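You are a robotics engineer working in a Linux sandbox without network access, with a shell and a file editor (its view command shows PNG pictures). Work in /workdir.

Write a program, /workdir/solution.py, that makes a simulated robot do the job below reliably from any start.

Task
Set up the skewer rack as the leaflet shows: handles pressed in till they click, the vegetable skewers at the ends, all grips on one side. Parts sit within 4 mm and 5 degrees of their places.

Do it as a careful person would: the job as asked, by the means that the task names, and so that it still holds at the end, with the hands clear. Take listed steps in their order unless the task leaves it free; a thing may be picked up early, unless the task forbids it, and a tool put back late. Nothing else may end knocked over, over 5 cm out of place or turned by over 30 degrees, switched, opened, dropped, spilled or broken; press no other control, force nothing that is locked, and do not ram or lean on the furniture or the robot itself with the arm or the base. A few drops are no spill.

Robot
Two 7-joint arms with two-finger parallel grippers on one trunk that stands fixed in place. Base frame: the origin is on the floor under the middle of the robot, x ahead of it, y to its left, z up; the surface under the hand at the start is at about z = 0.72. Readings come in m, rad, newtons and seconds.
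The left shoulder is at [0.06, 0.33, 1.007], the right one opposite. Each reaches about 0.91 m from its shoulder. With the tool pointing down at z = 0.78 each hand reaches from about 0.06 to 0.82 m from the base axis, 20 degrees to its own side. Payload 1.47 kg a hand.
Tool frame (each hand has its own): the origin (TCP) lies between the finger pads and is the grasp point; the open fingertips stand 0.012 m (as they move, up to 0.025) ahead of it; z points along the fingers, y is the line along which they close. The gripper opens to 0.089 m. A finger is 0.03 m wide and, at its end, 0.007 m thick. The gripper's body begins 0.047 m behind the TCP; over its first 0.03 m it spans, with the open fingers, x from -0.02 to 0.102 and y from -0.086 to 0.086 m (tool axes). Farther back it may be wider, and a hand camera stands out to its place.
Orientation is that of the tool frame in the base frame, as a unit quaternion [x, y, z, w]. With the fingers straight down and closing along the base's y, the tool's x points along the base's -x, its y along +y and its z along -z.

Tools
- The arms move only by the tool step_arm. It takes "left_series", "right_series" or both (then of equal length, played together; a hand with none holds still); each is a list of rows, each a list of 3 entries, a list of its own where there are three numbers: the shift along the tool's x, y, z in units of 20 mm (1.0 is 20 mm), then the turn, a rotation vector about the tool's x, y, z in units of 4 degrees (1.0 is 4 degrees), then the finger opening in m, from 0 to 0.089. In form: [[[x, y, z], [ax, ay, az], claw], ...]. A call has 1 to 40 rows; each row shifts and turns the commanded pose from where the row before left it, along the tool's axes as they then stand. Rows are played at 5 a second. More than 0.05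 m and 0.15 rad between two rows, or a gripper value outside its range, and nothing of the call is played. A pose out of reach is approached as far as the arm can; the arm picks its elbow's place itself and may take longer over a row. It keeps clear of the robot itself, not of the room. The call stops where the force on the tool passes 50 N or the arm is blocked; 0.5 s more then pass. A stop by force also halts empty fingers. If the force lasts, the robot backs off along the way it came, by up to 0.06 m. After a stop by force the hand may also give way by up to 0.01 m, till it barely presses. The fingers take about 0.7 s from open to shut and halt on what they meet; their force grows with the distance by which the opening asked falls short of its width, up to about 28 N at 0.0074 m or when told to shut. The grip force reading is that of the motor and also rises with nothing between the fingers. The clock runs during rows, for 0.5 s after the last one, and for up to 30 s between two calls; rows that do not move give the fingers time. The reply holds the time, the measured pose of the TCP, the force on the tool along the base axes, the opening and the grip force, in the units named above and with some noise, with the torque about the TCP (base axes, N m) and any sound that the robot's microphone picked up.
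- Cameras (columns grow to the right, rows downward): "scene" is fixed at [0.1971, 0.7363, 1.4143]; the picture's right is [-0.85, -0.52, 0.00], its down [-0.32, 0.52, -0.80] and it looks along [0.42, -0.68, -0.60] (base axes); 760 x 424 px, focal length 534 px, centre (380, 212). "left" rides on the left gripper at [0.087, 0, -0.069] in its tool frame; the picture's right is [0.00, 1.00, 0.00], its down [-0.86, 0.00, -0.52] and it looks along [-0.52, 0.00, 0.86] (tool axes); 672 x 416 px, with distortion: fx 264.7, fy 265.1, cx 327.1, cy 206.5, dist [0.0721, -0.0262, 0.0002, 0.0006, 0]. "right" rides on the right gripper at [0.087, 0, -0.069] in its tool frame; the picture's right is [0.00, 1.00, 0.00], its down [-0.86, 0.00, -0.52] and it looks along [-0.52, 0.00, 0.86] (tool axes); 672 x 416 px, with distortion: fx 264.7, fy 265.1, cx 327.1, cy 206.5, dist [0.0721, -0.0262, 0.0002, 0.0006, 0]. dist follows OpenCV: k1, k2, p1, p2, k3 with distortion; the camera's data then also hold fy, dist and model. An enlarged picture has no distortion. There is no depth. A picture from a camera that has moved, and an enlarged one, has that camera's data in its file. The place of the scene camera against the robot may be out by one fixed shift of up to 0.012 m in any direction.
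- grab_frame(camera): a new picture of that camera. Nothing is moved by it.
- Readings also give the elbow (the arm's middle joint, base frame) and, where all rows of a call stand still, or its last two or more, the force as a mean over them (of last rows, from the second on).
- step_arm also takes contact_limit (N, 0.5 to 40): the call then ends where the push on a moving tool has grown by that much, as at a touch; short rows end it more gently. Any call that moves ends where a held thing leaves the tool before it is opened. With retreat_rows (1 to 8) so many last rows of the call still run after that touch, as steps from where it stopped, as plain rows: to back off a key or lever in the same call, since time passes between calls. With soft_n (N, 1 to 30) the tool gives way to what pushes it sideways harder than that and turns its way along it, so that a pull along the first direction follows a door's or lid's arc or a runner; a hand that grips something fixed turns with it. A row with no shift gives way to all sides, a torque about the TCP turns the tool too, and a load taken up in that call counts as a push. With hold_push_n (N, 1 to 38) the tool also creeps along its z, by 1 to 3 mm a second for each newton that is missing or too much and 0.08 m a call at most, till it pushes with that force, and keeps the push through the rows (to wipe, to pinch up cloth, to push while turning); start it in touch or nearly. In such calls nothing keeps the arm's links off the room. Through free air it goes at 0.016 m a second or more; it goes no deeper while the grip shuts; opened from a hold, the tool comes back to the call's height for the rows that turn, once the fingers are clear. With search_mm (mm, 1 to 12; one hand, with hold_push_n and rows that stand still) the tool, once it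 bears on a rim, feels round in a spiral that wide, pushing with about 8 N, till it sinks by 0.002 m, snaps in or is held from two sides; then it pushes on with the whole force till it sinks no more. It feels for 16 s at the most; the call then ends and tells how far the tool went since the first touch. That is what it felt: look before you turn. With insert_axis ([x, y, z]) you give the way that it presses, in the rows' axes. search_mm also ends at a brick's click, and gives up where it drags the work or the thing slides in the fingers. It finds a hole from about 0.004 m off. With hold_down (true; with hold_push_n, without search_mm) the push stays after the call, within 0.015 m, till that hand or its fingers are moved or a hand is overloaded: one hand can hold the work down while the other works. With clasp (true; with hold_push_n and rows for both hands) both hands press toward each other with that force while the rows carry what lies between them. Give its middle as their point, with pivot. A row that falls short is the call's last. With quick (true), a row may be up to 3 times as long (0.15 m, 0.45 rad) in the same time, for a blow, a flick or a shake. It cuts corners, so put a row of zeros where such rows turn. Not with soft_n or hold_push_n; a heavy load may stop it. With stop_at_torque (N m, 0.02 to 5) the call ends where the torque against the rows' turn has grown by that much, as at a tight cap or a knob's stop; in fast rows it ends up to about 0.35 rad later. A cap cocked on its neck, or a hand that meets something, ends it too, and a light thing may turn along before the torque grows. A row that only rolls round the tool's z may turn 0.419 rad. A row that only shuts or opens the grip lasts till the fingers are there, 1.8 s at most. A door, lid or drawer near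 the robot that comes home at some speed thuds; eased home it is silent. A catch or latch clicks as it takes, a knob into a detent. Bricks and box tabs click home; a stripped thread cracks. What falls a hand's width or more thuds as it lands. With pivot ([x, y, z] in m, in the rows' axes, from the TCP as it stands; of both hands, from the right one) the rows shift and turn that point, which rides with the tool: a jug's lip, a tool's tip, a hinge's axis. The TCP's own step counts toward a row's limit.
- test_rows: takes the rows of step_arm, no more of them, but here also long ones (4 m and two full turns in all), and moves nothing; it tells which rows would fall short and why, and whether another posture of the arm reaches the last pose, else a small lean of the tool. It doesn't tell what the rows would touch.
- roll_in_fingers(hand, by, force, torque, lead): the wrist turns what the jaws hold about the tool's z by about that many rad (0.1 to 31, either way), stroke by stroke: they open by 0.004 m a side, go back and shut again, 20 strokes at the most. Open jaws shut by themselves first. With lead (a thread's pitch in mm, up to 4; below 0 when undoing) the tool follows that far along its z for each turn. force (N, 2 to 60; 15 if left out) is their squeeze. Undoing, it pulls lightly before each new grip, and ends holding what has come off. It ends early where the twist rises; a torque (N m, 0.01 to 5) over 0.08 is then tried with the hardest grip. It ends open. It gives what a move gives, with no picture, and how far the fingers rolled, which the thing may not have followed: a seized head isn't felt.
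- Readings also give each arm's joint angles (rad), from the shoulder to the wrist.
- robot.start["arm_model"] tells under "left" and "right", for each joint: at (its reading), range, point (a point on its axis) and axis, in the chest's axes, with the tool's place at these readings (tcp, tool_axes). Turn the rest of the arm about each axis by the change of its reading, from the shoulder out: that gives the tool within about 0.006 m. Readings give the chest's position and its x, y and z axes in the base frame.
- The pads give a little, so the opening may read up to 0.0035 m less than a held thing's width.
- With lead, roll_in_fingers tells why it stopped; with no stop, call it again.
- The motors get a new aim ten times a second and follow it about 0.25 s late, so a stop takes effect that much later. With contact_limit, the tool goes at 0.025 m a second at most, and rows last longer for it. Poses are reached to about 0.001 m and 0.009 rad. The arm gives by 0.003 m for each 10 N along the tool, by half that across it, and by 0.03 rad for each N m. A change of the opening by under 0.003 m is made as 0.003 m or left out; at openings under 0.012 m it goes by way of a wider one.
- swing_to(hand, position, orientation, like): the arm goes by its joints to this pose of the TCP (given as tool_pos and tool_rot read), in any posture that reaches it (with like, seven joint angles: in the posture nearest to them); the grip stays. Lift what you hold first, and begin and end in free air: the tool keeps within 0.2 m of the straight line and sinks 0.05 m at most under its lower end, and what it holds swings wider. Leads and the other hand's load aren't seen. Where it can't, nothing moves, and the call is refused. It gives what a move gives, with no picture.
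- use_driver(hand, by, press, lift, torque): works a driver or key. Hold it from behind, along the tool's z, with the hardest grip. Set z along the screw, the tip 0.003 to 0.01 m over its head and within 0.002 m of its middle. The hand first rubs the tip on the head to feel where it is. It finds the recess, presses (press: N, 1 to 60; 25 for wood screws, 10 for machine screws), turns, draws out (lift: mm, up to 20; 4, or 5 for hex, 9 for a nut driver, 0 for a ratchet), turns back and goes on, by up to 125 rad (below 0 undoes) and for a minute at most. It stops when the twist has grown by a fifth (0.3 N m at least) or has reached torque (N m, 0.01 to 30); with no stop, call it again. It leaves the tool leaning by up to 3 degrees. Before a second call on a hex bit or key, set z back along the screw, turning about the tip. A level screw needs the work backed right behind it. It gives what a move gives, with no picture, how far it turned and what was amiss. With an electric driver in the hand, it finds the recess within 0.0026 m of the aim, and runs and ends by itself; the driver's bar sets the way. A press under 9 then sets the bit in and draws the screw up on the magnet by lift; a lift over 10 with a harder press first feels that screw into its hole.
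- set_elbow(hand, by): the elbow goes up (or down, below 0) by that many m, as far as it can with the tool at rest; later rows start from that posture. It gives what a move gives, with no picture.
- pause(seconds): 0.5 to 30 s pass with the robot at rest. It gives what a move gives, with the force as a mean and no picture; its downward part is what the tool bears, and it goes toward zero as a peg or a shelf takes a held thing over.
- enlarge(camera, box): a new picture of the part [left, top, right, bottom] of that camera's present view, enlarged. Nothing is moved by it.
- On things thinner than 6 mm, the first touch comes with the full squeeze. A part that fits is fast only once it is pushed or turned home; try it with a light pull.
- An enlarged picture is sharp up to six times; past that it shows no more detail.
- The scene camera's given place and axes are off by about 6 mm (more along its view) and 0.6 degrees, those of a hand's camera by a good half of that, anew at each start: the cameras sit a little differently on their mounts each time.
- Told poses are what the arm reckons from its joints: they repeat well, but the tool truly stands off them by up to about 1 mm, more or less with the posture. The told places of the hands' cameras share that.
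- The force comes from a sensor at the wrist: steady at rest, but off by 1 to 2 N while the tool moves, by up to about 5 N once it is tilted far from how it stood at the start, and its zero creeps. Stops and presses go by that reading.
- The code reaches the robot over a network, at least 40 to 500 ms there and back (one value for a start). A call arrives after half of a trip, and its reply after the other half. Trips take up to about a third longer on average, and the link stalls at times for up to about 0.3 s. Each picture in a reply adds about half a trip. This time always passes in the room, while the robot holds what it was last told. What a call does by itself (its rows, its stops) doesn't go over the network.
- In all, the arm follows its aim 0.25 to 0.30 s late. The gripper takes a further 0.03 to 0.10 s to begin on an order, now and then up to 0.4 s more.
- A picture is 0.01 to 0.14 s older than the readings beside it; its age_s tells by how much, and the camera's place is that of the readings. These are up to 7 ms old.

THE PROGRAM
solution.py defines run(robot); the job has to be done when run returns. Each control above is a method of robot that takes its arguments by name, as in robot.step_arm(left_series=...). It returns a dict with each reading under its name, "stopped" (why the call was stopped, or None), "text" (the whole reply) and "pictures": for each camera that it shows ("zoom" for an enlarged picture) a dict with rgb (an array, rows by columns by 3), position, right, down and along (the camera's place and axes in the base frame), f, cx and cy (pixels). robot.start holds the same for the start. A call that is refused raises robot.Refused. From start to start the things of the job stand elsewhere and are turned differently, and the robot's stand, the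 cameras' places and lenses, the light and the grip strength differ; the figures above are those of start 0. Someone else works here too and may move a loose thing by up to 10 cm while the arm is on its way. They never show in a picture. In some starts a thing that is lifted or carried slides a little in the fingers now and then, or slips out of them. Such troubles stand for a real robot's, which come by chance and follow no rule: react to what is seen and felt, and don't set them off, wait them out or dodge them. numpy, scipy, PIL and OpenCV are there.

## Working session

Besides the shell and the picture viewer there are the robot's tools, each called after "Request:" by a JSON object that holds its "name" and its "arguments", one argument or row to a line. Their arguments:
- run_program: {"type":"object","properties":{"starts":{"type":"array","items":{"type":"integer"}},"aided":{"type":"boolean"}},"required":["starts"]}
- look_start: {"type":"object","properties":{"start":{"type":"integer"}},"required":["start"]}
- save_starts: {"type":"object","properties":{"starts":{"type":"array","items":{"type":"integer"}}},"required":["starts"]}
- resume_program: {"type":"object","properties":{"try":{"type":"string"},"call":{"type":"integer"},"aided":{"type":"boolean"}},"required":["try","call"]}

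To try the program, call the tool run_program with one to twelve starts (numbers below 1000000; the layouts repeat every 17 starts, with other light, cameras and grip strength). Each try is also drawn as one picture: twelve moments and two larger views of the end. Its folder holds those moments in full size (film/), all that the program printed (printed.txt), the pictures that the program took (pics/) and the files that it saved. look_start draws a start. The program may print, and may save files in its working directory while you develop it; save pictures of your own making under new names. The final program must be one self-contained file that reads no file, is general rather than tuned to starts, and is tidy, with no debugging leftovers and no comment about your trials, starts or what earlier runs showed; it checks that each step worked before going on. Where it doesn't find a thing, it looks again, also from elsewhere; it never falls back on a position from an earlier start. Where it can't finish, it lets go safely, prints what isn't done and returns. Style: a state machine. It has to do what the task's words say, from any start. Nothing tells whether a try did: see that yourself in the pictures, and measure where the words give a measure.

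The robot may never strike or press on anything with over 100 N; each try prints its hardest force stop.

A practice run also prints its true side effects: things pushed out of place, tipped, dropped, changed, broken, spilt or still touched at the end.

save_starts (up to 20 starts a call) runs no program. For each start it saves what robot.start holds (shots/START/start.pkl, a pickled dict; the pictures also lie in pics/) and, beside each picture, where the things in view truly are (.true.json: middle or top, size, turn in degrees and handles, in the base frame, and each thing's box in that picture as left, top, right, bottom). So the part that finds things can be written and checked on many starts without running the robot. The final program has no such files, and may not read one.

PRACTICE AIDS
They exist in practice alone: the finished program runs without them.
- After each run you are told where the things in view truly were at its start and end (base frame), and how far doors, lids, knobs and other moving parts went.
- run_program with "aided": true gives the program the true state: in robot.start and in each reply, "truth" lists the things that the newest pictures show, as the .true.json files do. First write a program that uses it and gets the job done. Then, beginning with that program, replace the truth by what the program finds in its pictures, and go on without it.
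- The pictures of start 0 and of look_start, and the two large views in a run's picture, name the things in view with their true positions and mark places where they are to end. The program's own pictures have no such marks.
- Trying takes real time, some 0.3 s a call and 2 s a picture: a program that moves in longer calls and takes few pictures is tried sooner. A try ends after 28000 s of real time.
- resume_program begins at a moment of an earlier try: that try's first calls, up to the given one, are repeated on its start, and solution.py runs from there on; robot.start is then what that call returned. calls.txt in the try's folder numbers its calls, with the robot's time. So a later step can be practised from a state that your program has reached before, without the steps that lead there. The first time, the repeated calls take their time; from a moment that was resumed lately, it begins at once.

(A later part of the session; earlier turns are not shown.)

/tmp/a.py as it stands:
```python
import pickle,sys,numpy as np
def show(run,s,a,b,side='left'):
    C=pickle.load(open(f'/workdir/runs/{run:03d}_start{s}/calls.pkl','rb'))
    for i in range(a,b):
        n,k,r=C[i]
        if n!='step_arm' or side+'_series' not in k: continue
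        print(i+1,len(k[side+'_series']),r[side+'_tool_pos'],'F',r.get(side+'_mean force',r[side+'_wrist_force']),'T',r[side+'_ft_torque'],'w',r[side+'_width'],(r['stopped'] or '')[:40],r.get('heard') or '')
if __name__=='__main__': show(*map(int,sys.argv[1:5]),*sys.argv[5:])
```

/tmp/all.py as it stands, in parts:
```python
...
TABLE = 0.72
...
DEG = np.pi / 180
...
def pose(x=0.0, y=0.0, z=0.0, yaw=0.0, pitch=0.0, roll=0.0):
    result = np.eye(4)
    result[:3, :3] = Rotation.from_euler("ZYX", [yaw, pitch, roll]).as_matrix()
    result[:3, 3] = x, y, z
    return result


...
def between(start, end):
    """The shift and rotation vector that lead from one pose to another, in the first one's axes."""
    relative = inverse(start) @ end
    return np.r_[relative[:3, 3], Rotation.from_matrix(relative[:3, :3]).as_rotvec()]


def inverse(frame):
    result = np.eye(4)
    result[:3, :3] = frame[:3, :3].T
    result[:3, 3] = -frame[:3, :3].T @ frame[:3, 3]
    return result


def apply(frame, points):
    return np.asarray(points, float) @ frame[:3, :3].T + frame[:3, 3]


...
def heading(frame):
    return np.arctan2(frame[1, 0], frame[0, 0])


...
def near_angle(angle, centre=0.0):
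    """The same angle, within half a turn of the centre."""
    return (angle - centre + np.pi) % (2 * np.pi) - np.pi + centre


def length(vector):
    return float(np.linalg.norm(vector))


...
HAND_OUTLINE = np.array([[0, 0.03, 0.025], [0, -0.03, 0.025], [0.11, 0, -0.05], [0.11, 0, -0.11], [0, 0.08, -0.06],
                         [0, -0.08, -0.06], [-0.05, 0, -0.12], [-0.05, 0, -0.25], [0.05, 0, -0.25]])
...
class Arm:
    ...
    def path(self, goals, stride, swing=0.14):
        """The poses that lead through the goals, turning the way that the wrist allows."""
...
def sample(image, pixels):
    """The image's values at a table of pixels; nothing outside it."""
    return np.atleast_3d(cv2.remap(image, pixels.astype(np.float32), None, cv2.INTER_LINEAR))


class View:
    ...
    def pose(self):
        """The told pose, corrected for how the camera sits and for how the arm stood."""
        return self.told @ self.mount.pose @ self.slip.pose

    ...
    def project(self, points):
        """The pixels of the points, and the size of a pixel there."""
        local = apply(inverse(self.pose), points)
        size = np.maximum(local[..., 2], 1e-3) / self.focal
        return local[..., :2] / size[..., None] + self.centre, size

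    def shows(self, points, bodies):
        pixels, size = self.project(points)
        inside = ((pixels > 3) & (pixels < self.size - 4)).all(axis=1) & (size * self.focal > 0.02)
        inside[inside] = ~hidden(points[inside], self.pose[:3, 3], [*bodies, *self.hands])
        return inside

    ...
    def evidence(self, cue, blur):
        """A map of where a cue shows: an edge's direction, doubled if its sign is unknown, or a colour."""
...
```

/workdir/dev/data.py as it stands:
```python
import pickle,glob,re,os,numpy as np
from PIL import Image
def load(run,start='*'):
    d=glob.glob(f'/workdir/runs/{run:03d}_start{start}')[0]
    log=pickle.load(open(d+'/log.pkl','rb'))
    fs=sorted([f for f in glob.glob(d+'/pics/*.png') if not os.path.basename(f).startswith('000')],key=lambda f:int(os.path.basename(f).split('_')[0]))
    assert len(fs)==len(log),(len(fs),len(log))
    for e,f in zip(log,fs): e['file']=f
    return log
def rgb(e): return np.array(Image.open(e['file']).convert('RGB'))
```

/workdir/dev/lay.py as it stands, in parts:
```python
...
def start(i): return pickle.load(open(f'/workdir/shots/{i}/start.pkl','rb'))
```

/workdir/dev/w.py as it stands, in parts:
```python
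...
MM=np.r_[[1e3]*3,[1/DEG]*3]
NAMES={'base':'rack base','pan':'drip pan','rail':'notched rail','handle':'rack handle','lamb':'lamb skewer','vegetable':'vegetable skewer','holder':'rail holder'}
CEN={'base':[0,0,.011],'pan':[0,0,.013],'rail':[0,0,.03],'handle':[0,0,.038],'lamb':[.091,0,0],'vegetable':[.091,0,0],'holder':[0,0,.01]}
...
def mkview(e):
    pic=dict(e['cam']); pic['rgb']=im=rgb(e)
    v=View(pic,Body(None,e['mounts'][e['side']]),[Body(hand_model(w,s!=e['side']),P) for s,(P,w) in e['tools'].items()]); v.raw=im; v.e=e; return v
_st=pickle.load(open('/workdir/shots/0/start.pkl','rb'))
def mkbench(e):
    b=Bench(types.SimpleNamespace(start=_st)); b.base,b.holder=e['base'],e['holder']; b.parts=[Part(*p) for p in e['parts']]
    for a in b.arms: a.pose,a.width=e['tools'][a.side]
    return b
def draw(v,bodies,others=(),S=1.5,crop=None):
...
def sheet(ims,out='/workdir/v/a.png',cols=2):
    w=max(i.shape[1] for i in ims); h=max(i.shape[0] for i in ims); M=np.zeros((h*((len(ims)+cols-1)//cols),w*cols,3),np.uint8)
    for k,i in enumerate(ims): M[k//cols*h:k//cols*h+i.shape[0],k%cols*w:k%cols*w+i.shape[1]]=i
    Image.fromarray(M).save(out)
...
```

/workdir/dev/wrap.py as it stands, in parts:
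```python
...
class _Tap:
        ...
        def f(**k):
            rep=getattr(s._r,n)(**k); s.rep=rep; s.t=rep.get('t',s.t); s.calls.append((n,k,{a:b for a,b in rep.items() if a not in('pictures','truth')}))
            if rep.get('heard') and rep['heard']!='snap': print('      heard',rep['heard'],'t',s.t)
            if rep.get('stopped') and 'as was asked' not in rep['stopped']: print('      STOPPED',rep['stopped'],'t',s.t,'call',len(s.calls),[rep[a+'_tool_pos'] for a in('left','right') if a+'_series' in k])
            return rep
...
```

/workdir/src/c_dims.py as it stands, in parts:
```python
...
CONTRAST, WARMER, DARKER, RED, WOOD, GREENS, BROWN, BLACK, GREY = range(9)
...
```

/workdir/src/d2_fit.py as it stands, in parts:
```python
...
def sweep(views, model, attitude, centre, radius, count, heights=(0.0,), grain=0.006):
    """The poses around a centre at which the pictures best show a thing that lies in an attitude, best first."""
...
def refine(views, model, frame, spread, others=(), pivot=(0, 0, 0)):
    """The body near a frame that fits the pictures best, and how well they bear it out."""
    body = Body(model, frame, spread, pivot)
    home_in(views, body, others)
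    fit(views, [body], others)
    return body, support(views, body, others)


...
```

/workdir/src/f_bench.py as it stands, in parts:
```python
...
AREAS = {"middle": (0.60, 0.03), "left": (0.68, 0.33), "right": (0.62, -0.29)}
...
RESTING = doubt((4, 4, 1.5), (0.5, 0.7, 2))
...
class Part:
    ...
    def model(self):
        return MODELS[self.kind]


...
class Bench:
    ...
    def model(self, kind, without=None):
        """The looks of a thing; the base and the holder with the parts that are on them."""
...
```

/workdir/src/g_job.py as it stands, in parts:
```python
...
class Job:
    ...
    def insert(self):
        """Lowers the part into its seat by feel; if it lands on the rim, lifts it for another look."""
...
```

```bash
cd /workdir && cat > /tmp/d.py <<'E'
import sys; sys.path.insert(0,'/workdir/dev')
from w import *
ims=[]
for s,idx in((67,(98,102)),(74,(89,96))):
    L=load(20,s)
    for i in idx:
        e=L[i]; ims.append(rgb(e)); print(s,i,[(t['name'][:4],t['centre'],t['yaw'],t['tilt']) for t in e['truth'] if 'skewer' in t['name'] and t['centre'][2]>0.76 and 'leaflet' not in t['name']])
    e=L[idx[1]]; P=e['tools']['left'][0]; print('left axes',P[:3,:3].T.round(2).tolist(),'outline low',apply(P,HAND_OUTLINE)[:,2].min().round(3))
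sheet(ims,cols=2)
E
python /tmp/d.py
```

```text
67 98 [('vege', [0.673, -0.005, 0.778], -11.0, 0), ('lamb', [0.639, 0.0, 0.778], -11.0, 0), ('lamb', [0.605, 0.007, 0.778], -12.0, 0), ('lamb', [0.539, 0.021, 0.778], -12.0, 0), ('lamb', [0.572, 0.014, 0.778], -12.0, 0)]
67 102 [('vege', [0.681, 0.021, 0.778], -8.0, 0), ('lamb', [0.646, 0.016, 0.778], -7.0, 0), ('lamb', [0.612, 0.024, 0.778], -7.0, 0), ('lamb', [0.544, 0.031, 0.778], -7.0, 0), ('lamb', [0.579, 0.024, 0.778], -7.0, 0), ('vege', [0.503, 0.023, 0.817], -8.0, 17)]
left axes [[0.68, 0.57, -0.47], [0.64, -0.77, 0.0], [-0.36, -0.3, -0.88]] outline low 0.915
74 89 [('lamb', [0.674, 0.026, 0.778], -18.0, 0), ('lamb', [0.641, 0.034, 0.778], -18.0, 0), ('lamb', [0.577, 0.056, 0.778], -18.0, 0), ('lamb', [0.609, 0.046, 0.778], -17.0, 0)]
74 96 [('vege', [0.707, 0.013, 0.825], -19.0, 10), ('lamb', [0.684, 0.04, 0.778], -13.0, 0), ('lamb', [0.651, 0.046, 0.778], -13.0, 0), ('lamb', [0.585, 0.062, 0.778], -13.0, 0), ('lamb', [0.618, 0.055, 0.778], -13.0, 0)]
left axes [[-0.83, -0.55, -0.03], [-0.44, 0.69, -0.58], [0.34, -0.47, -0.81]] outline low 0.897
```

View /workdir/v/a.png

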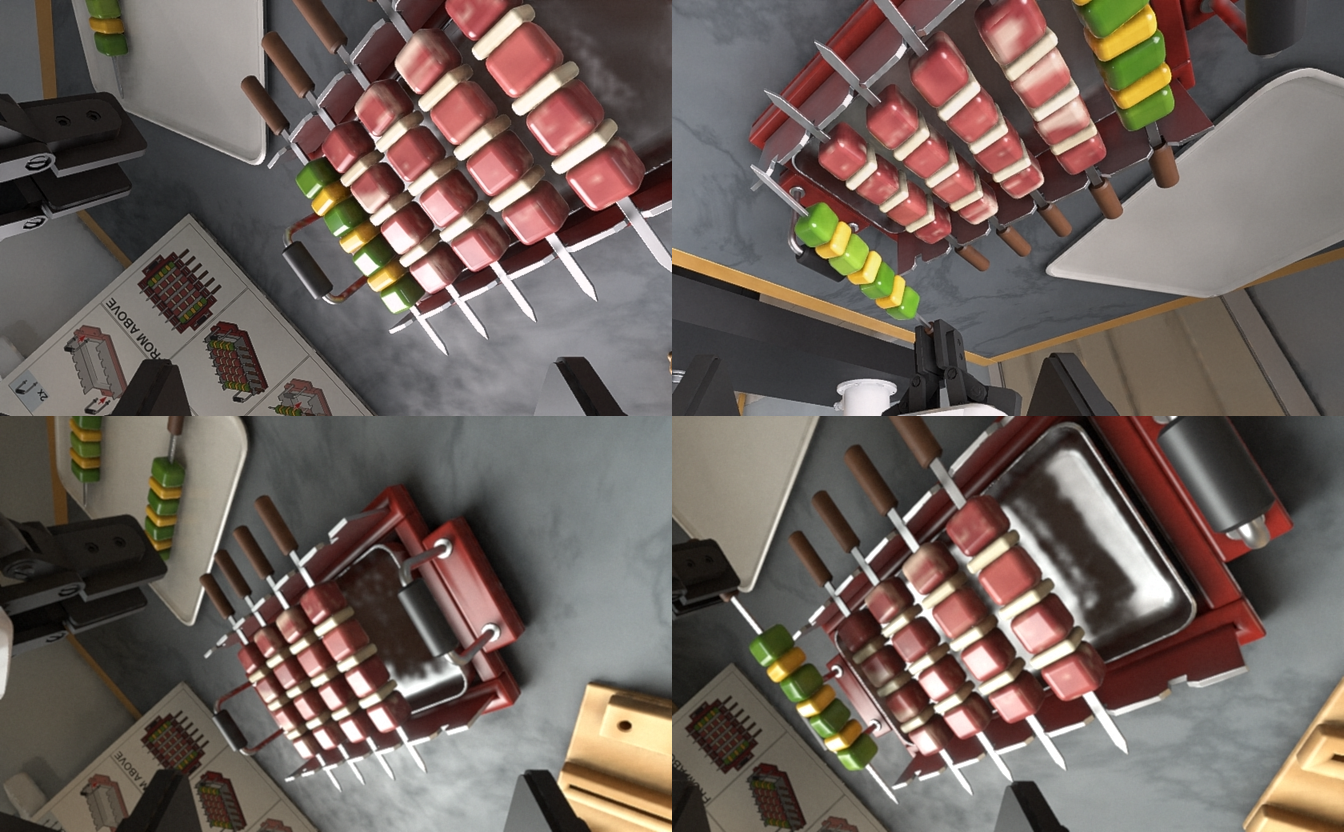

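```bash
cd /workdir && cat > dev/droop.py <<'E'
import sys; sys.path.insert(0,'/workdir/dev')
from w import *
for run in map(int,sys.argv[1:]):
  for d in sorted(glob.glob(f'/workdir/runs/{run:03d}_start*'),key=lambda d:int(d.split('start')[1])):
    L=pickle.load(open(d+'/log.pkl','rb')); out=[]
    for e in L:
        if e['tag']=='carry' and e.get('held') is not None:
            P=e['tools'][e['worker']][0]@e['held']; k=e['kind']; c=[(length(apply(P,CEN[k])-t['centre']),t['tilt']) for t in e['truth'] if NAMES[k] in t['name']]
            out.append(k[0]+(str(min(c)[1]) if c and min(c)[0]<0.05 else '?'))
    print(run,d.split('start')[1],' '.join(out))
E
python dev/droop.py 14 16 20
```

```text
14 35 p5 r0 r0 h0 h9 l0 l0 l0 l1 v0 v5
14 36 p5 r0 r0 h0 h1 l1 l0 l0 l0 v0 v1
14 45 p5 r0 r0 h0 h1 l1 l0 l0 l0 v1 v0
14 47 p5 r0 r0 h0 h0 l1 l0 l0 l0 v1 v0
14 48 p5 r0 r0 h0 h1 l1 l0 l8 l1 v1 v1
14 49 p5 r1 r0 h0 h1 l0 l1 l1 l1 v0 v1
14 50 p5 r0 r0 h1 h0 l0 l0 l0 l0 v0 v0
14 51 p5 r1 r0 h0 h1 l1 l0 l0 l0 v1 v0
14 56 p5 r0 r1 h0 h0 l1 l0 l0 l0 v0 v0
14 63 p5 r0 r0 h0 h2 l0 l0 l0 l0 v15 v0
16 52 p5 r0 r0 h0 h2 l3 l0 l0 l1 v0 v0
16 53 p5 r0 r0 h1 h1 l0 l0 l179 l0 v0 v0
16 54 p5 r0 r0 h1 h3 h2 h3 h2 l0 l0 l1 l1 v1 v0
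16 55 p5 r0 r0 h0 h0 l0 l0 l0 l0 v0 v0
16 57 p5 r0 r0 h0 h0 l0 l0 l1 l0 v1 v0
16 58 p5 r1 r0 h0 h0 l0 l0 l1 l0 v0 v0
16 59 p5 r0 r0 h0 h1 l0 l1 l0 l0 v0 v0
16 60 p5 r1 r0 h1 h1 l1 l0 l1 l0 v3 v0
16 61 p5 r0 r1 h1 h2 l1 l0 l1 l0 v1 v0
16 62 p5 r0 r0 h1 h2 l1 l1 l0 l1 v0 v1
16 64 p5 r0
16 65 p5 r0 r1 h1 h1 l1 l0 l1 l1 v1 v0
20 66 p5 r0 r0 h1 h1 l1 l0 l1 l1 v1 v0
20 67 p5 r0 r0 h0 h0 l1 l0 l0 l4 v1 v17 v16 l28 l18 l9 l9 l10 l10
20 68 p5 r0 r0 h1 h1 l0 l0 l1 l0 v0 v1
20 69 p5 r0 r1 h0 h1 l3 l0 l5 l0 v1 v0
20 70 p5 r0 r0 h1 h1 l1 l0 l0 l0 v0 v0
20 71 p5 r1 r0 h0 h0 l1 l0 l0 l0 v1 l13 l19 l20 l20 l20 l20
20 72 p5 r0 r0 h0 h1 l1 l1 l0 l1 v0 v1
20 73 p5 r0 r0 h1 h1 l0 l0 l0 l0 v0 v0
20 74 p5 r0 r0 h0 h1 l0 l1 l0 l1 v10 v11
20 75 
20 76 p5 r0 r0 h3 h0 l3 l4 l1 l1 v0 v0
20 77 p5 r0 r0 h1 h1 l1 l1 l1 l1 v0 v0
```

```bash
cd /workdir && cat > /tmp/e.py <<'E'
import sys; sys.path.insert(0,'/workdir/dev')
from w import *
R=collections.defaultdict(list)
for d in glob.glob('/workdir/runs/0[12][460]_start*'):
    if not os.path.exists(d+'/log.pkl') or '/010_' in d: continue
    for e in pickle.load(open(d+'/log.pkl','rb')):
        if e['tag']=='carry' and e.get('held') is not None: R[e['kind']].append(apply(e['tools'][e['side']][0],HAND_OUTLINE)[:,2].min())
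for k,v in R.items(): print(k,len(v),(np.percentile(v,[0,10,50,90])*1e3).round())
L=load(20,76); print([(i,e['tag']) for i,e in enumerate(L) if e.get('kind')=='lamb'][:12])
E
python /tmp/e.py; grep -A12 -m1 "approach.*lamb" runs/020_start76/out.txt | sed 's/  */ /g' | cut -c1-150; grep "sits" runs/020_start76/out.txt | sed 's/  */ /g' | cut -c1-150
```

```text
pan 33 [843. 848. 915. 968.]
rail 65 [842. 843. 844. 938.]
handle 67 [843. 844. 866. 970.]
lamb 140 [842. 863. 884. 934.]
vegetable 64 [843. 844. 886. 916.]
[(59, 'approach'), (60, 'approach'), (61, 'carry'), (62, 'align'), (63, 'align'), (64, 'check'), (65, 'check'), (66, 'approach'), (67, 'approach'), (68, 'carry'), (69, 'align'), (70, 'align')]
approach t=346 call 186 lamb
 #59 track lamb [0.69] err [-0.4 -1.4 -0.2] yaw -0.5 tilt 0.0/0
 #60 track lamb [0.71] err [ 0.8 -1.3 -0.2] yaw -0.4 tilt 0.0/0
 right hold pitch/roll [ 0. -4.] err [ 1.1 -1.5 0. ] yaw -0.5 tilt 0.0/0
 grasp t=353 call 190 
 width 0.0111
 #61 track base [0.56, 0.56, 0.57, 0.26] err [-0.6 0.7 0.7] yaw 0.1 tilt 0.0/0
 #62 measure 0.62 moved [-2.1 0.1 -0.3 0.1 0.3 0. ] err [-1. 0.4 0.6] yaw 0.4 tilt 0.3/3 | base err [-1.8 -0.6 0. ] yaw 0.2 t
 insert t=375 call 202 
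 height 1.4 push [0.3 0.1 0.6] -> let_go
 #64 measure 0.71 moved [-0.1 0.5 -0.1 3.3 -0. 0.2] err [-2.1 1.6 -0.2] yaw 0.4 tilt 3.3/0 | base err [-1.8 -0.6 0. ] yaw 0.2 t
approach t=386 call 211 lamb
 #66 track lamb [0.69] err [ 0. -1.5 -0.3] yaw 0.2 tilt 0.0/0
 sits lamb True [0.65] [ 0.2 -0.6 -0.1 1.4 0.3 -0.1] err [-1.7 0.5 -0.6] yaw 0.0 tilt 1.4/0
 sits lamb True [0.6] [-0.4 0.2 1.4 10.3 0.1 0.3] err [-1.5 -0.1 -0.7] yaw -88.6 tilt 10.3/90
 sits lamb True [0.68] [-1.8 0.8 -0.4 2.8 -0.1 -0.4] err [-1.7 1. -0.3] yaw -0.2 tilt 2.8/0
 sits lamb True [0.66] [-1.1 0.1 -0.4 3.2 -0.1 0. ] err [-1.6 0.9 -0.2] yaw 0.1 tilt 3.2/0
 sits vegetable True [0.61] [-2. -1.3 0.4 -5.8 0.6 0.1] err [-1.9 -0.4 -0.7] yaw 0.2 tilt 5.8/0
 sits vegetable True [0.66] [-2.7 1.5 -0.8 4.4 -0.2 -0.1] err [-2. 2. -0.6] yaw 0.0 tilt 4.4/0
```

```bash
cd /workdir && cat > /tmp/e.py <<'E'
import sys; sys.path.insert(0,'/workdir/dev')
from w import *
L=load(20,76); first=None
for i,e in enumerate(L):
    t=[(t['centre'],t['yaw'],t['tilt']) for t in e['truth'] if 'lamb' in t['name'] and length(np.subtract(t['centre'][:2],(0.634,0.071)))<0.012]
    if t and i<80: print(i,e['tag'],e['call'],t)
    if t and t[0][2]>60 and first is None: first=i
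print(first)
ims=[rgb(L[i]) for i in (first-2,first-1,first,first+1)]
sheet(ims,cols=2)
E
python /tmp/e.py
```

```text
61 carry 198 [([0.636, 0.069, 0.839], 27.0, 3)]
62 align 201 [([0.636, 0.069, 0.799], 27.0, 3)]
63 align 202 [([0.636, 0.069, 0.799], 27.0, 3)]
64 check 210 [([0.635, 0.072, 0.778], 27.0, 0)]
65 check 211 [([0.635, 0.072, 0.778], 27.0, 0)]
66 approach 213 [([0.635, 0.072, 0.778], 27.0, 0)]
67 approach 215 [([0.635, 0.072, 0.778], 27.0, 0)]
68 carry 223 [([0.635, 0.072, 0.778], 27.0, 0)]
69 align 226 [([0.635, 0.072, 0.778], 27.0, 0)]
70 align 227 [([0.635, 0.072, 0.778], 27.0, 0)]
71 align 230 [([0.635, 0.072, 0.778], 27.0, 0)]
72 align 231 [([0.635, 0.072, 0.778], 27.0, 0)]
73 check 239 [([0.635, 0.072, 0.778], 27.0, 0)]
74 check 240 [([0.635, 0.072, 0.778], 27.0, 0)]
75 approach 242 [([0.635, 0.072, 0.778], 27.0, 0)]
76 approach 244 [([0.635, 0.072, 0.778], 27.0, 0)]
77 carry 252 [([0.635, 0.072, 0.778], 27.0, 0)]
78 align 255 [([0.635, 0.072, 0.778], 27.0, 0)]
79 align 256 [([0.635, 0.072, 0.778], 27.0, 0)]
95
```

View /workdir/v/a.png

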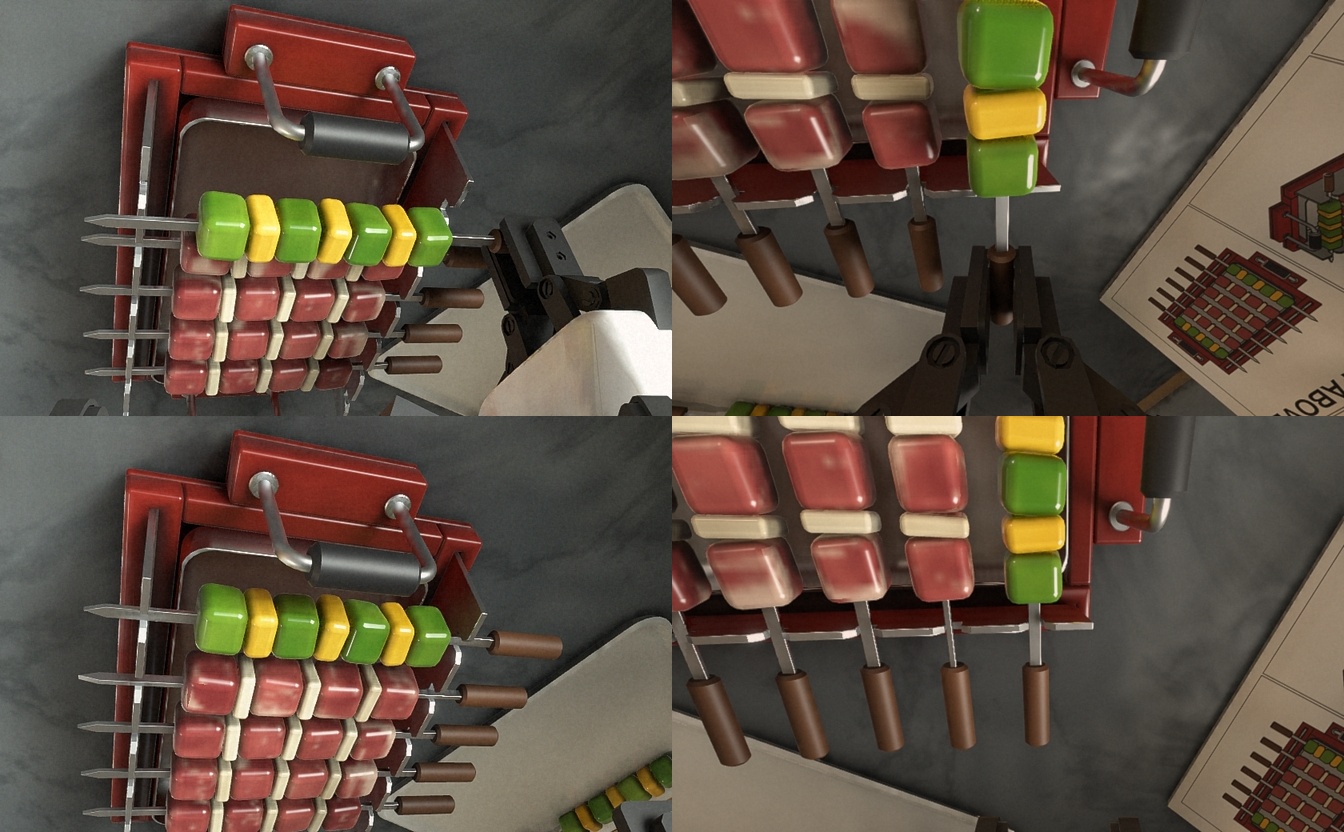

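```bash
cd /workdir && grep -A10 -m1 "approach.*vegetable" runs/020_start76/out.txt | sed 's/  */ /g' | cut -c1-150; python - <<'E'
import sys; sys.path.insert(0,'/workdir/dev'); sys.path.insert(0,'/tmp')
from w import *
from a import show
L=load(20,76); show(20,76,L[94]['call'],L[95]['call'],'right')
e=L[94]; print('held',e['held'][:3,3]*1e3,e['held'][:3,:3].round(2).tolist())
S=e['base']@e['seat']; print('tool in seat frame',between(S,e['tools']['right'][0])[:3]*1e3,(S[:3,:3].T@e['tools']['right'][0][:3,2]).round(2).tolist(), 'neighbour at',apply(inverse(S),(0.635,0.072,0.778))*1e3)
E
```

```text
approach t=501 call 287 vegetable
 #90 track vegetable [0.73] err [ 0.2 -1.9 -0.5] yaw -0.5 tilt 0.0/0
 #91 track vegetable [0.74] err [ 0.3 -2.2 -0.6] yaw -0.5 tilt 0.0/0
 right hold pitch/roll [ 0. -8.] err [ 0.6 -2. -0. ] yaw -0.5 tilt 0.0/0
 grasp t=508 call 291 
 width 0.0108
 #92 track base [0.47, 0.39, 0.47, 0.48] err [-1.7 -0.2 0.8] yaw 0.2 tilt 0.1/0
 #93 measure 0.63 moved [-0.4 0.1 0.6 0.1 -0.5 0. ] err [ 0.4 -0.9 1.6] yaw -0.5 tilt 0.6/0 | base err [-1.8 -0.6 0. ] yaw 0.2 t
 insert t=529 call 303 
 height 1.3 push [ 0. -0.1 1.1] -> let_go
 #95 measure 0.70 moved [-0.9 -0.2 0. 1. 0. 0.1] err [-1.2 0.6 0. ] yaw 0.2 tilt 1.0/0 | base err [-1.8 -0.6 0. ] yaw 0.2 t
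304 2 [0.7033, 0.0056, 0.8095] F [-0.6, -0.3, -1.1] T [-0.01, -0.12, 0.0] w 0.0108  
305 2 [0.7039, 0.0045, 0.8097] F [-0.4, -0.3, -1.3] T [-0.01, -0.11, 0.0] w 0.0108  
306 2 [0.7046, 0.0055, 0.8102] F [-0.3, -0.5, -1.5] T [0.03, -0.09, 0.0] w 0.0108  
307 2 [0.7037, 0.0051, 0.8097] F [-0.4, -0.4, -1.0] T [0.0, -0.09, 0.0] w 0.0108  
308 10 [0.7048, 0.0056, 0.7962] F [-0.4, -0.5, 0.1] T [0.02, -0.03, 0.01] w 0.0108 stopped in row 10 (right hand): the forc 
309 1 [0.704, 0.0051, 0.7962] F [-0.37, -0.54, -0.57] T [0.08, -0.06, 0.02] w 0.0257  
310 4 [0.6998, 0.0036, 0.9064] F [-0.5, -0.8, -0.5] T [0.1, -0.08, 0.01] w 0.0257  
held [-1.6  0.  17.7] [[1.0, 0.0, 0.0], [0.0, -0.99, 0.14], [0.0, -0.14, -0.99]]
tool in seat frame [ 1.8  2.8 39.8] [0.0, -0.14, -0.99] neighbour at [93.  33.2  0. ]
```

```bash
cd /workdir && sed -n 1,14p runs/020_start75/out.txt | sed 's/  */ /g' | cut -c1-140; cat > /tmp/e.py <<'E'
import sys; sys.path.insert(0,'/workdir/dev')
from w import *
L=load(20,75); idx=[i for i,e in enumerate(L) if e['tag']=='choose'][:3]; ims=[]
for i in idx:
    e=L[i]; v=mkview(e); b=mkbench(e); m=b.model('holder'); T=pose(0.624,0.306,TABLE,-80*DEG)
    B,s=max((refine([v],m,T@pose(yaw=f),RESTING) for f in(0,np.pi)),key=lambda r:r[1]); print(i,'true support %.2f'%s,between(T,B.pose)*MM)
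    F=sweep([v],m,pose(),np.r_[AREAS['left'],TABLE],0.27,12); print('  sweep',[(round(1e3*length(f[:3,3]-T[:3,3])),round(np.degrees(near_angle(heading(f)-heading(B.pose))))) for f in F])
    ims.append(draw(v,[B],S=1) if i==idx[0] else v.raw)
ims.append((np.repeat(v.evidence(WOOD,0)[...,:1],3,2)*255).astype(np.uint8))
sheet(ims,cols=2)
hsv=cv2.cvtColor(v.rgb,cv2.COLOR_RGB2HSV); px=v.project(apply(B.pose,m.patches[m.patches[:,3]==WOOD,:3]))[0]; print(np.percentile(sample(hsv,px[None])[0],[10,50,90],axis=0).round(2).tolist())
E
python /tmp/e.py
```

```text
 calibrate t=0 call 0 
 fingers left [0.8] [-0.4 -1.1 1.2]
 fingers right [0.59] [-3.9 0.9 4.6]
survey t=18 call 12 
 #6 search base [0.74, 0.74, 0.73, 0.74] ['err [-0.5 -2.1 1.4] yaw 0.3 tilt 0.7/0']
 #7 track base [0.78] err [0.2 0.3 1.6] yaw -0.2 tilt 0.6/0
 #8 track base [0.84] err [1.2 1.1 1.2] yaw -0.4 tilt 0.2/0
 #9 track base [0.84] err [-0.5 1.4 0.6] yaw -0.5 tilt 0.3/0
 #10 track base [0.78] err [ 0. -0.7 1.2] yaw 0.3 tilt 0.4/0
 #11 track base [0.85] err [-0.4 -2.6 1.2] yaw 0.3 tilt 0.5/0
 #12 track base [0.85] err [-1.5 -1.2 0.3] yaw 0.3 tilt 0.7/0
 surveyed err [-0.3 -0.3 0. ] yaw -0.0 tilt 0.0/0 slips [2.0, 2.0, 1.5, 1.8, 2.2, 1.7] sup 0.80
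make_room t=55 call 28 
 #19 search holder [0.23, 0.37, 0.09, 0.13, 0.09, 0.11, 0.18, 0.05, 0.17, 0.38, 0.39, 0.27, 0.08, 0.13, 0.05, 0.1, 0.08, 0.07, 0.19, 0.06, 0
13 true support 0.37 [ 0.8  1.1  0.5  0.4  0.1 -0.4]
  sweep [(7, 179), (2, -2), (27, 160), (6, 168), (16, 10), (38, 10), (7, -17), (48, -6), (53, 6), (41, -154), (56, 13), (30, -177)]
14 true support 0.36 [ 0.1  0.9  0.1 -0.1 -0.  -0.3]
  sweep [(14, -173), (75, -177), (62, 179), (158, 32), (6, -2), (174, 32), (170, 29), (122, -116), (144, 29), (40, -177), (153, 29), (35, 179)]
15 true support 0.38 [ 0.7  0.6  0.2 -0.1 -0.2 -0.4]
  sweep [(6, -169), (4, 2), (6, -6), (16, 10), (34, -13), (18, 10), (18, -162), (52, -169), (24, 17), (23, -169), (69, -150), (40, -21)]
[[19.85, 0.57, 0.56], [21.89, 0.63, 0.93], [26.84, 0.71, 1.0]]
```

View /workdir/v/a.png

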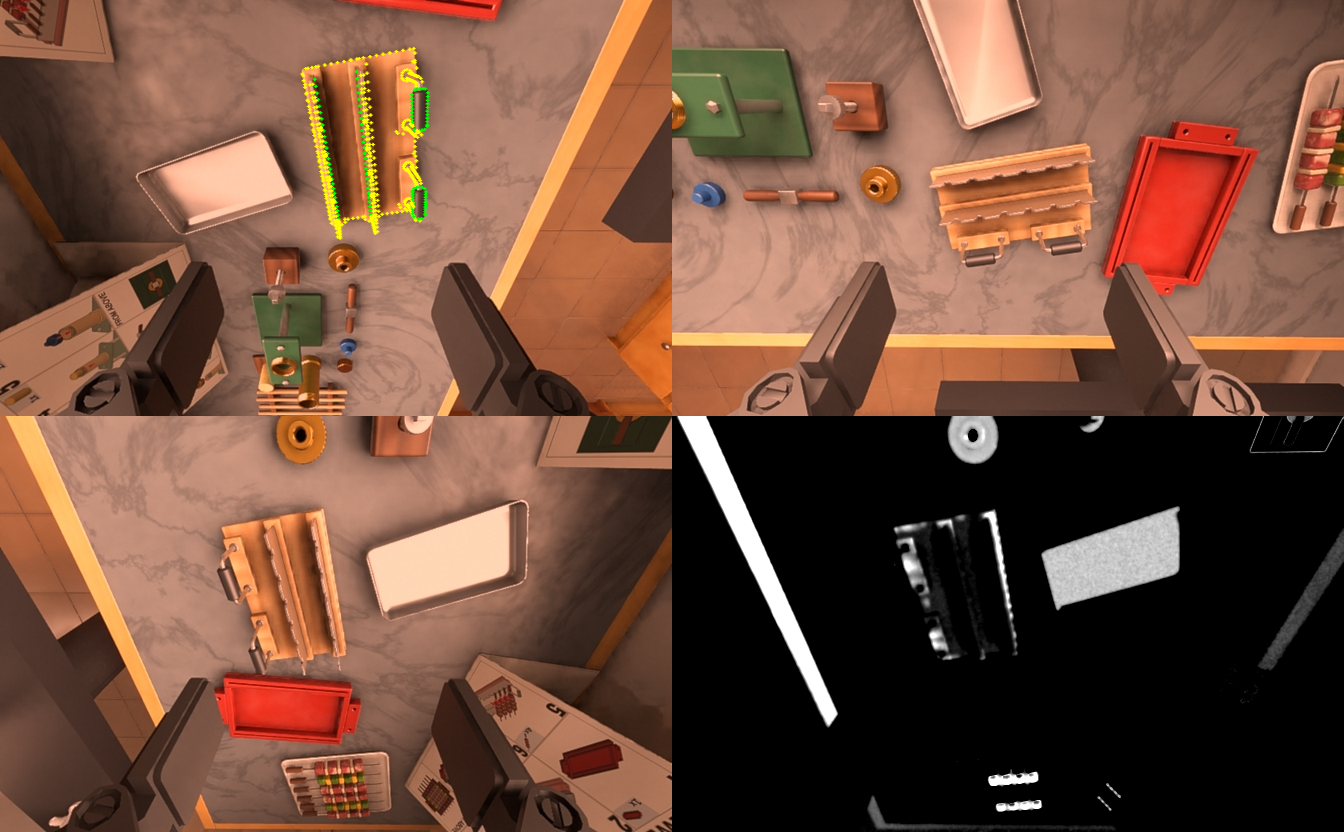

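Request:
{"name": "save_starts", "arguments": {
  "starts": [75,100,101,102,103,104,105,106,107,108,109,110,111,112,113,114,115,116,117,118]
}}

```text
shots/75: start.pkl, pics/000_scene.true.json, pics/000_right.true.json, pics/000_left.true.json
shots/100: start.pkl, pics/000_scene.true.json, pics/000_right.true.json, pics/000_left.true.json
shots/101: start.pkl, pics/000_scene.true.json, pics/000_right.true.json, pics/000_left.true.json
shots/102: start.pkl, pics/000_scene.true.json, pics/000_right.true.json, pics/000_left.true.json
shots/103: start.pkl, pics/000_scene.true.json, pics/000_right.true.json, pics/000_left.true.json
shots/104: start.pkl, pics/000_scene.true.json, pics/000_right.true.json, pics/000_left.true.json
shots/105: start.pkl, pics/000_scene.true.json, pics/000_right.true.json, pics/000_left.true.json
shots/106: start.pkl, pics/000_scene.true.json, pics/000_right.true.json, pics/000_left.true.json
shots/107: start.pkl, pics/000_scene.true.json, pics/000_right.true.json, pics/000_left.true.json
shots/108: start.pkl, pics/000_scene.true.json, pics/000_right.true.json, pics/000_left.true.json
shots/109: start.pkl, pics/000_scene.true.json, pics/000_right.true.json, pics/000_left.true.json
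shots/110: start.pkl, pics/000_scene.true.json, pics/000_right.true.json, pics/000_left.true.json
shots/111: start.pkl, pics/000_scene.true.json, pics/000_right.true.json, pics/000_left.true.json
shots/112: start.pkl, pics/000_scene.true.json, pics/000_right.true.json, pics/000_left.true.json
shots/113: start.pkl, pics/000_scene.true.json, pics/000_right.true.json, pics/000_left.true.json
shots/114: start.pkl, pics/000_scene.true.json, pics/000_right.true.json, pics/000_left.true.json
shots/115: start.pkl, pics/000_scene.true.json, pics/000_right.true.json, pics/000_left.true.json
shots/116: start.pkl, pics/000_scene.true.json, pics/000_right.true.json, pics/000_left.true.json
shots/117: start.pkl, pics/000_scene.true.json, pics/000_right.true.json, pics/000_left.true.json
shots/118: start.pkl, pics/000_scene.true.json, pics/000_right.true.json, pics/000_left.true.json
```

Request:
{"name": "save_starts", "arguments": {
  "starts": [119,120,121,122,123,124,125,126,127,128,129,130,131,132,133,134,135,136,137,138]
}}

```text
shots/119: start.pkl, pics/000_scene.true.json, pics/000_right.true.json, pics/000_left.true.json
shots/120: start.pkl, pics/000_scene.true.json, pics/000_right.true.json, pics/000_left.true.json
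shots/121: start.pkl, pics/000_scene.true.json, pics/000_right.true.json, pics/000_left.true.json
shots/122: start.pkl, pics/000_scene.true.json, pics/000_right.true.json, pics/000_left.true.json
shots/123: start.pkl, pics/000_scene.true.json, pics/000_right.true.json, pics/000_left.true.json
shots/124: start.pkl, pics/000_scene.true.json, pics/000_right.true.json, pics/000_left.true.json
shots/125: start.pkl, pics/000_scene.true.json, pics/000_right.true.json, pics/000_left.true.json
shots/126: start.pkl, pics/000_scene.true.json, pics/000_right.true.json, pics/000_left.true.json
shots/127: start.pkl, pics/000_scene.true.json, pics/000_right.true.json, pics/000_left.true.json
shots/128: start.pkl, pics/000_scene.true.json, pics/000_right.true.json, pics/000_left.true.json
shots/129: start.pkl, pics/000_scene.true.json, pics/000_right.true.json, pics/000_left.true.json
shots/130: start.pkl, pics/000_scene.true.json, pics/000_right.true.json, pics/000_left.true.json
shots/131: start.pkl, pics/000_scene.true.json, pics/000_right.true.json, pics/000_left.true.json
shots/132: start.pkl, pics/000_scene.true.json, pics/000_right.true.json, pics/000_left.true.json
shots/133: start.pkl, pics/000_scene.true.json, pics/000_right.true.json, pics/000_left.true.json
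shots/134: start.pkl, pics/000_scene.true.json, pics/000_right.true.json, pics/000_left.true.json
shots/135: start.pkl, pics/000_scene.true.json, pics/000_right.true.json, pics/000_left.true.json
shots/136: start.pkl, pics/000_scene.true.json, pics/000_right.true.json, pics/000_left.true.json
shots/137: start.pkl, pics/000_scene.true.json, pics/000_right.true.json, pics/000_left.true.json
shots/138: start.pkl, pics/000_scene.true.json, pics/000_right.true.json, pics/000_left.true.json
```

Request:
{"name": "save_starts", "arguments": {
  "starts": [139,140,141,142,143,144,145,146,147,148,149,150,151,152,153,154,155,156,157,158]
}}

```text
shots/139: start.pkl, pics/000_scene.true.json, pics/000_right.true.json, pics/000_left.true.json
shots/140: start.pkl, pics/000_scene.true.json, pics/000_right.true.json, pics/000_left.true.json
shots/141: start.pkl, pics/000_scene.true.json, pics/000_right.true.json, pics/000_left.true.json
shots/142: start.pkl, pics/000_scene.true.json, pics/000_right.true.json, pics/000_left.true.json
shots/143: start.pkl, pics/000_scene.true.json, pics/000_right.true.json, pics/000_left.true.json
shots/144: start.pkl, pics/000_scene.true.json, pics/000_right.true.json, pics/000_left.true.json
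shots/145: start.pkl, pics/000_scene.true.json, pics/000_right.true.json, pics/000_left.true.json
shots/146: start.pkl, pics/000_scene.true.json, pics/000_right.true.json, pics/000_left.true.json
shots/147: start.pkl, pics/000_scene.true.json, pics/000_right.true.json, pics/000_left.true.json
shots/148: start.pkl, pics/000_scene.true.json, pics/000_right.true.json, pics/000_left.true.json
shots/149: start.pkl, pics/000_scene.true.json, pics/000_right.true.json, pics/000_left.true.json
shots/150: start.pkl, pics/000_scene.true.json, pics/000_right.true.json, pics/000_left.true.json
shots/151: start.pkl, pics/000_scene.true.json, pics/000_right.true.json, pics/000_left.true.json
shots/152: start.pkl, pics/000_scene.true.json, pics/000_right.true.json, pics/000_left.true.json
shots/153: start.pkl, pics/000_scene.true.json, pics/000_right.true.json, pics/000_left.true.json
shots/154: start.pkl, pics/000_scene.true.json, pics/000_right.true.json, pics/000_left.true.json
shots/155: start.pkl, pics/000_scene.true.json, pics/000_right.true.json, pics/000_left.true.json
shots/156: start.pkl, pics/000_scene.true.json, pics/000_right.true.json, pics/000_left.true.json
shots/157: start.pkl, pics/000_scene.true.json, pics/000_right.true.json, pics/000_left.true.json
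shots/158: start.pkl, pics/000_scene.true.json, pics/000_right.true.json, pics/000_left.true.json
```

```bash
cd /workdir && cat > dev/g1.py <<'E'
import sys; sys.path.insert(0,'/workdir/dev')
from w import *
R=[]
for d in sorted(glob.glob('/workdir/shots/*'),key=lambda d:int(d.split('/')[-1])):
    st=pickle.load(open(d+'/start.pkl','rb')); row=[int(d.split('/')[-1])]
    for cam in('left','right'):
        im=st['pictures'][cam]['rgb'].astype(np.float32)+1; m=np.median((im/im[...,1:2]).reshape(-1,3),axis=0); row+=[m[0],m[2],np.median(im[...,1])]
    R.append(row)
R=np.array(R); np.set_printoptions(precision=2); print(len(R)); print(np.percentile(R[:,1:],[0,3,10,50,90,97,100],axis=0))
o=np.argsort(R[:,1]/R[:,2]); pick=[*o[:2],*o[-4:],*np.argsort(R[:,3])[[0,1,-1]],*np.argsort(R[:,1]*R[:,2])[[0,-1]],np.argsort(R[:,6])[0]]; ims=[]
for i in pick:
    st=pickle.load(open(f'/workdir/shots/{int(R[i,0])}/start.pkl','rb')); print(R[i])
    im=np.vstack([cv2.resize(st['pictures'][c]['rgb'],(252,156),interpolation=cv2.INTER_AREA) for c in('left','right')]); cv2.putText(im,str(int(R[i,0])),(3,14),0,0.5,(255,255,0),2); ims.append(im)
sheet(ims,cols=6)
E
python dev/g1.py
```

```text
77
[[  0.93   0.8   95.     0.91   0.85  60.  ]
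 [  0.94   0.92 103.28   0.95   0.86  73.  ]
 [  0.95   0.93 110.6    0.97   0.88  82.6 ]
 [  0.99   0.98 131.     1.03   0.95  99.  ]
 [  1.03   1.03 154.4    1.07   0.99 125.6 ]
 [  1.06   1.05 162.72   1.1    1.02 141.  ]
 [  1.42   1.06 197.     1.14   1.04 154.  ]]
[117.     0.95   1.06 129.     0.96   1.04  99.  ]
[108.     0.94   1.04 131.     0.97   1.02 129.  ]
[126.     1.06   0.92 154.     1.07   0.92 112.  ]
[116.     1.04   0.9  110.     1.07   0.9   85.  ]
[154.     1.09   0.92 127.     1.     0.96 108.  ]
[ 75.     1.42   0.8  112.     1.06   0.95 103.  ]
[135.     0.95   1.01  95.     1.11   0.86  73.  ]
[130.     1.01   0.92  99.     1.     0.91  83.  ]
[100.     0.97   0.95 197.     1.09   0.88 103.  ]
[136.     0.95   0.95 115.     1.     0.93 107.  ]
[ 75.     1.42   0.8  112.     1.06   0.95 103.  ]
[  8.     0.99   0.97 105.     1.05   0.88  60.  ]
```

View /workdir/v/a.png

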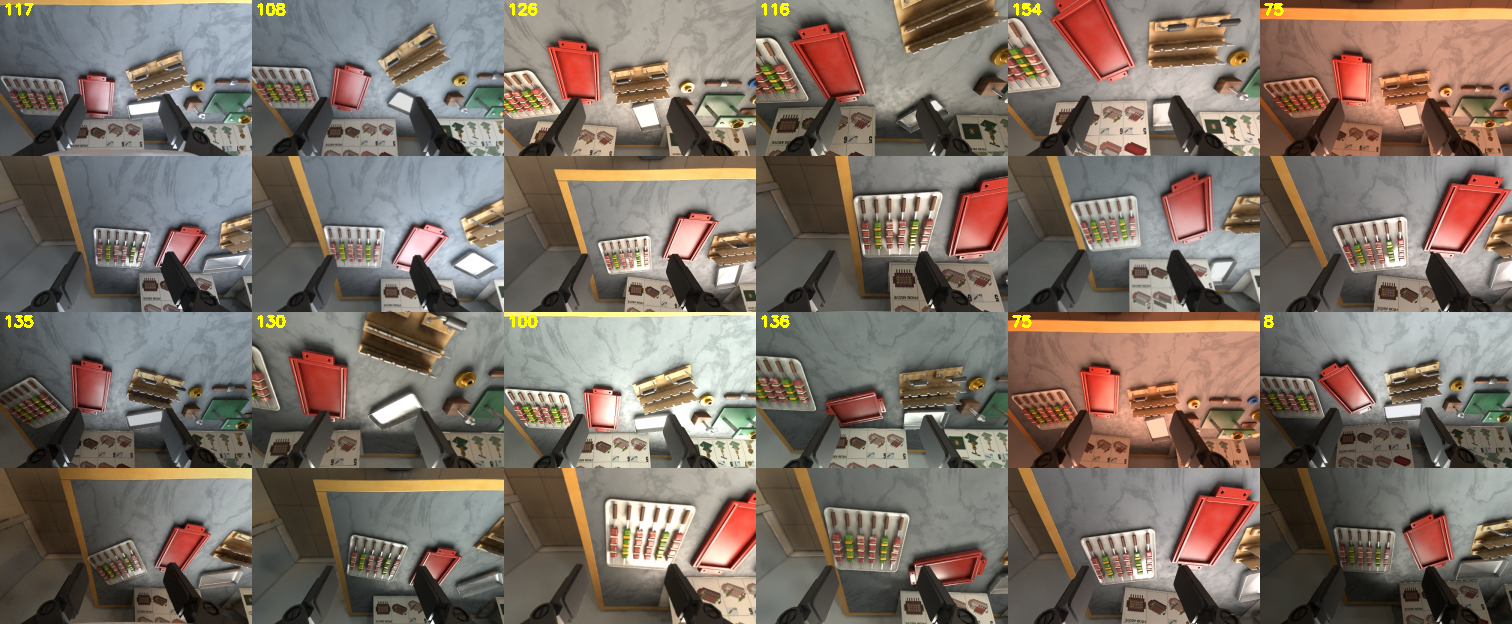

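```bash
cd /workdir && cat > dev/g2.py <<'E'
import sys; sys.path.insert(0,'/workdir/dev')
from w import *
np.set_printoptions(precision=2)
def cast(im):
    im=im.reshape(-1,3).astype(np.float32)+1; return np.median(im/im[:,1:2],axis=0)[[0,2]]
L=load(20,75); print('75',np.array([cast(rgb(e)) for e in L[:90] if e['side']=='left'])[::5].T)
R=[]
for run in (16,20):
  for d in glob.glob(f'/workdir/runs/{run:03d}_start*'):
    s=int(d.split('start')[1]); L=load(run,s)
    for side in('left','right'):
        E=[e for e in L if e['tag']=='calibrate' and e['side']==side]
        if E and s!=75: R.append([side=='left',*np.ravel([cast(rgb(e)) for e in E])])
R=np.array(R); print(len(R)); print(np.percentile(R[R[:,0]==1,1:],[0,50,100],axis=0)); print(np.percentile(R[R[:,0]==0,1:],[0,50,100],axis=0))
E
python dev/g2.py
```

```text
75 [[1.43 1.44 1.49 1.59 1.43 1.44 1.5  1.4  1.45 1.44 1.44 1.49 1.62 1.43]
 [0.82 0.82 0.76 0.81 0.82 0.8  0.76 0.82 0.82 0.81 0.82 0.76 0.82 0.82]]
22
[[0.94 0.92 0.95 0.92 0.96 0.89]
 [0.98 0.99 0.98 0.99 0.99 0.98]
 [1.05 1.03 1.05 1.03 1.07 1.03]]
[[0.99 0.81 0.98 0.85 0.98 0.84]
 [1.04 0.92 1.03 0.94 1.03 0.94]
 [1.18 0.97 1.12 1.   1.13 0.99]]
```

```bash
cd /workdir && cat > dev/g3.py <<'E'
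import sys; sys.path.insert(0,'/workdir/dev')
from w import *
np.set_printoptions(precision=3)
G=np.array([(x,y,TABLE) for x in np.linspace(0.4,0.8,20) for y in np.linspace(-0.4,0.4,40)])
Fp=np.array(list(itertools.product(np.linspace(-0.008,0.008,6),(-0.0445,0.0445),np.linspace(-0.016,0.002,8))))
def med(c): return np.median(c/c[:,1:2],axis=0)[[0,2]]
R=[]
for run in (16,20):
  for d in glob.glob(f'/workdir/runs/{run:03d}_start*'):
    s=int(d.split('start')[1]); L=load(run,s)
    for side in('left','right'):
        V=[mkview(e) for e in L if e['tag']=='calibrate' and e['side']==side]
        if not V: continue
        t=np.vstack([sample(v.rgb,v.project(G[v.shows(G,[])])[0][None])[0] for v in V]); f=np.vstack([sample(v.rgb,v.project(apply(v.e['tools'][side][0],Fp))[0][None])[0] for v in V])
        R.append([*med(t),*med(f),*(med(f)/med(t)),np.median(t[:,1]),np.median(f[:,1])])
        if s==75: print(side,np.array(R[-1]))
print(np.percentile(R,[0,10,50,90,100],axis=0))
E
python dev/g3.py
```

```text
left [1.409 0.829 1.626 0.736 1.154 0.888 0.407 0.152]
right [1.022 0.984 1.13  0.913 1.105 0.928 0.403 0.181]
[[0.946 0.829 0.977 0.736 0.998 0.828 0.224 0.1  ]
 [0.961 0.875 1.011 0.828 1.019 0.928 0.322 0.133]
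 [0.983 0.983 1.049 0.924 1.062 0.958 0.455 0.18 ]
 [1.085 1.011 1.141 0.982 1.102 0.992 0.537 0.235]
 [1.409 1.022 1.626 0.988 1.167 1.006 0.648 0.33 ]]
```

```bash
cd /workdir && cat > dev/g3.py <<'E'
import sys; sys.path.insert(0,'/workdir/dev')
from w import *
np.set_printoptions(precision=3)
def tint(views):
    c=np.vstack([v.rgb[::8,::8].reshape(-1,3) for v in views])+0.01; c=c/c.mean(axis=1,keepdims=True)
    for _ in range(4):
        d=abs(c-np.median(c,axis=0)).sum(axis=1); c=c[d<=np.percentile(d,60)]
    return np.median(c,axis=0)
R=collections.defaultdict(list)
for run in (16,20):
  for d in glob.glob(f'/workdir/runs/{run:03d}_start*'):
    s=int(d.split('start')[1]); L=load(run,s)
    for side in('left','right'):
        V=[mkview(e) for e in L if e['tag']=='calibrate' and e['side']==side]; W=[mkview(e) for e in L if e['tag']=='survey' and e['side']==side][:3]
        if not V: continue
        R[side].append([*tint(V),*(tint(V)/tint(W))])
for k,v in R.items(): print(k); print(np.percentile(v,[0,10,50,90,100],axis=0))
E
python dev/g3.py
```

```text
left
[[0.942 0.935 0.794 0.976 1.    1.001]
 [0.955 0.986 0.963 0.98  1.    1.002]
 [0.977 1.014 1.009 0.993 1.001 1.006]
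 [1.014 1.022 1.033 0.998 1.003 1.02 ]
 [1.271 1.026 1.043 0.999 1.005 1.022]]
right
[[0.971 0.993 0.865 1.002 0.997 0.904]
 [0.979 1.    0.892 1.007 0.997 0.923]
 [1.009 1.011 0.967 1.043 1.001 0.955]
 [1.091 1.026 1.014 1.077 1.003 0.992]
 [1.126 1.03  1.018 1.092 1.003 0.997]]
```

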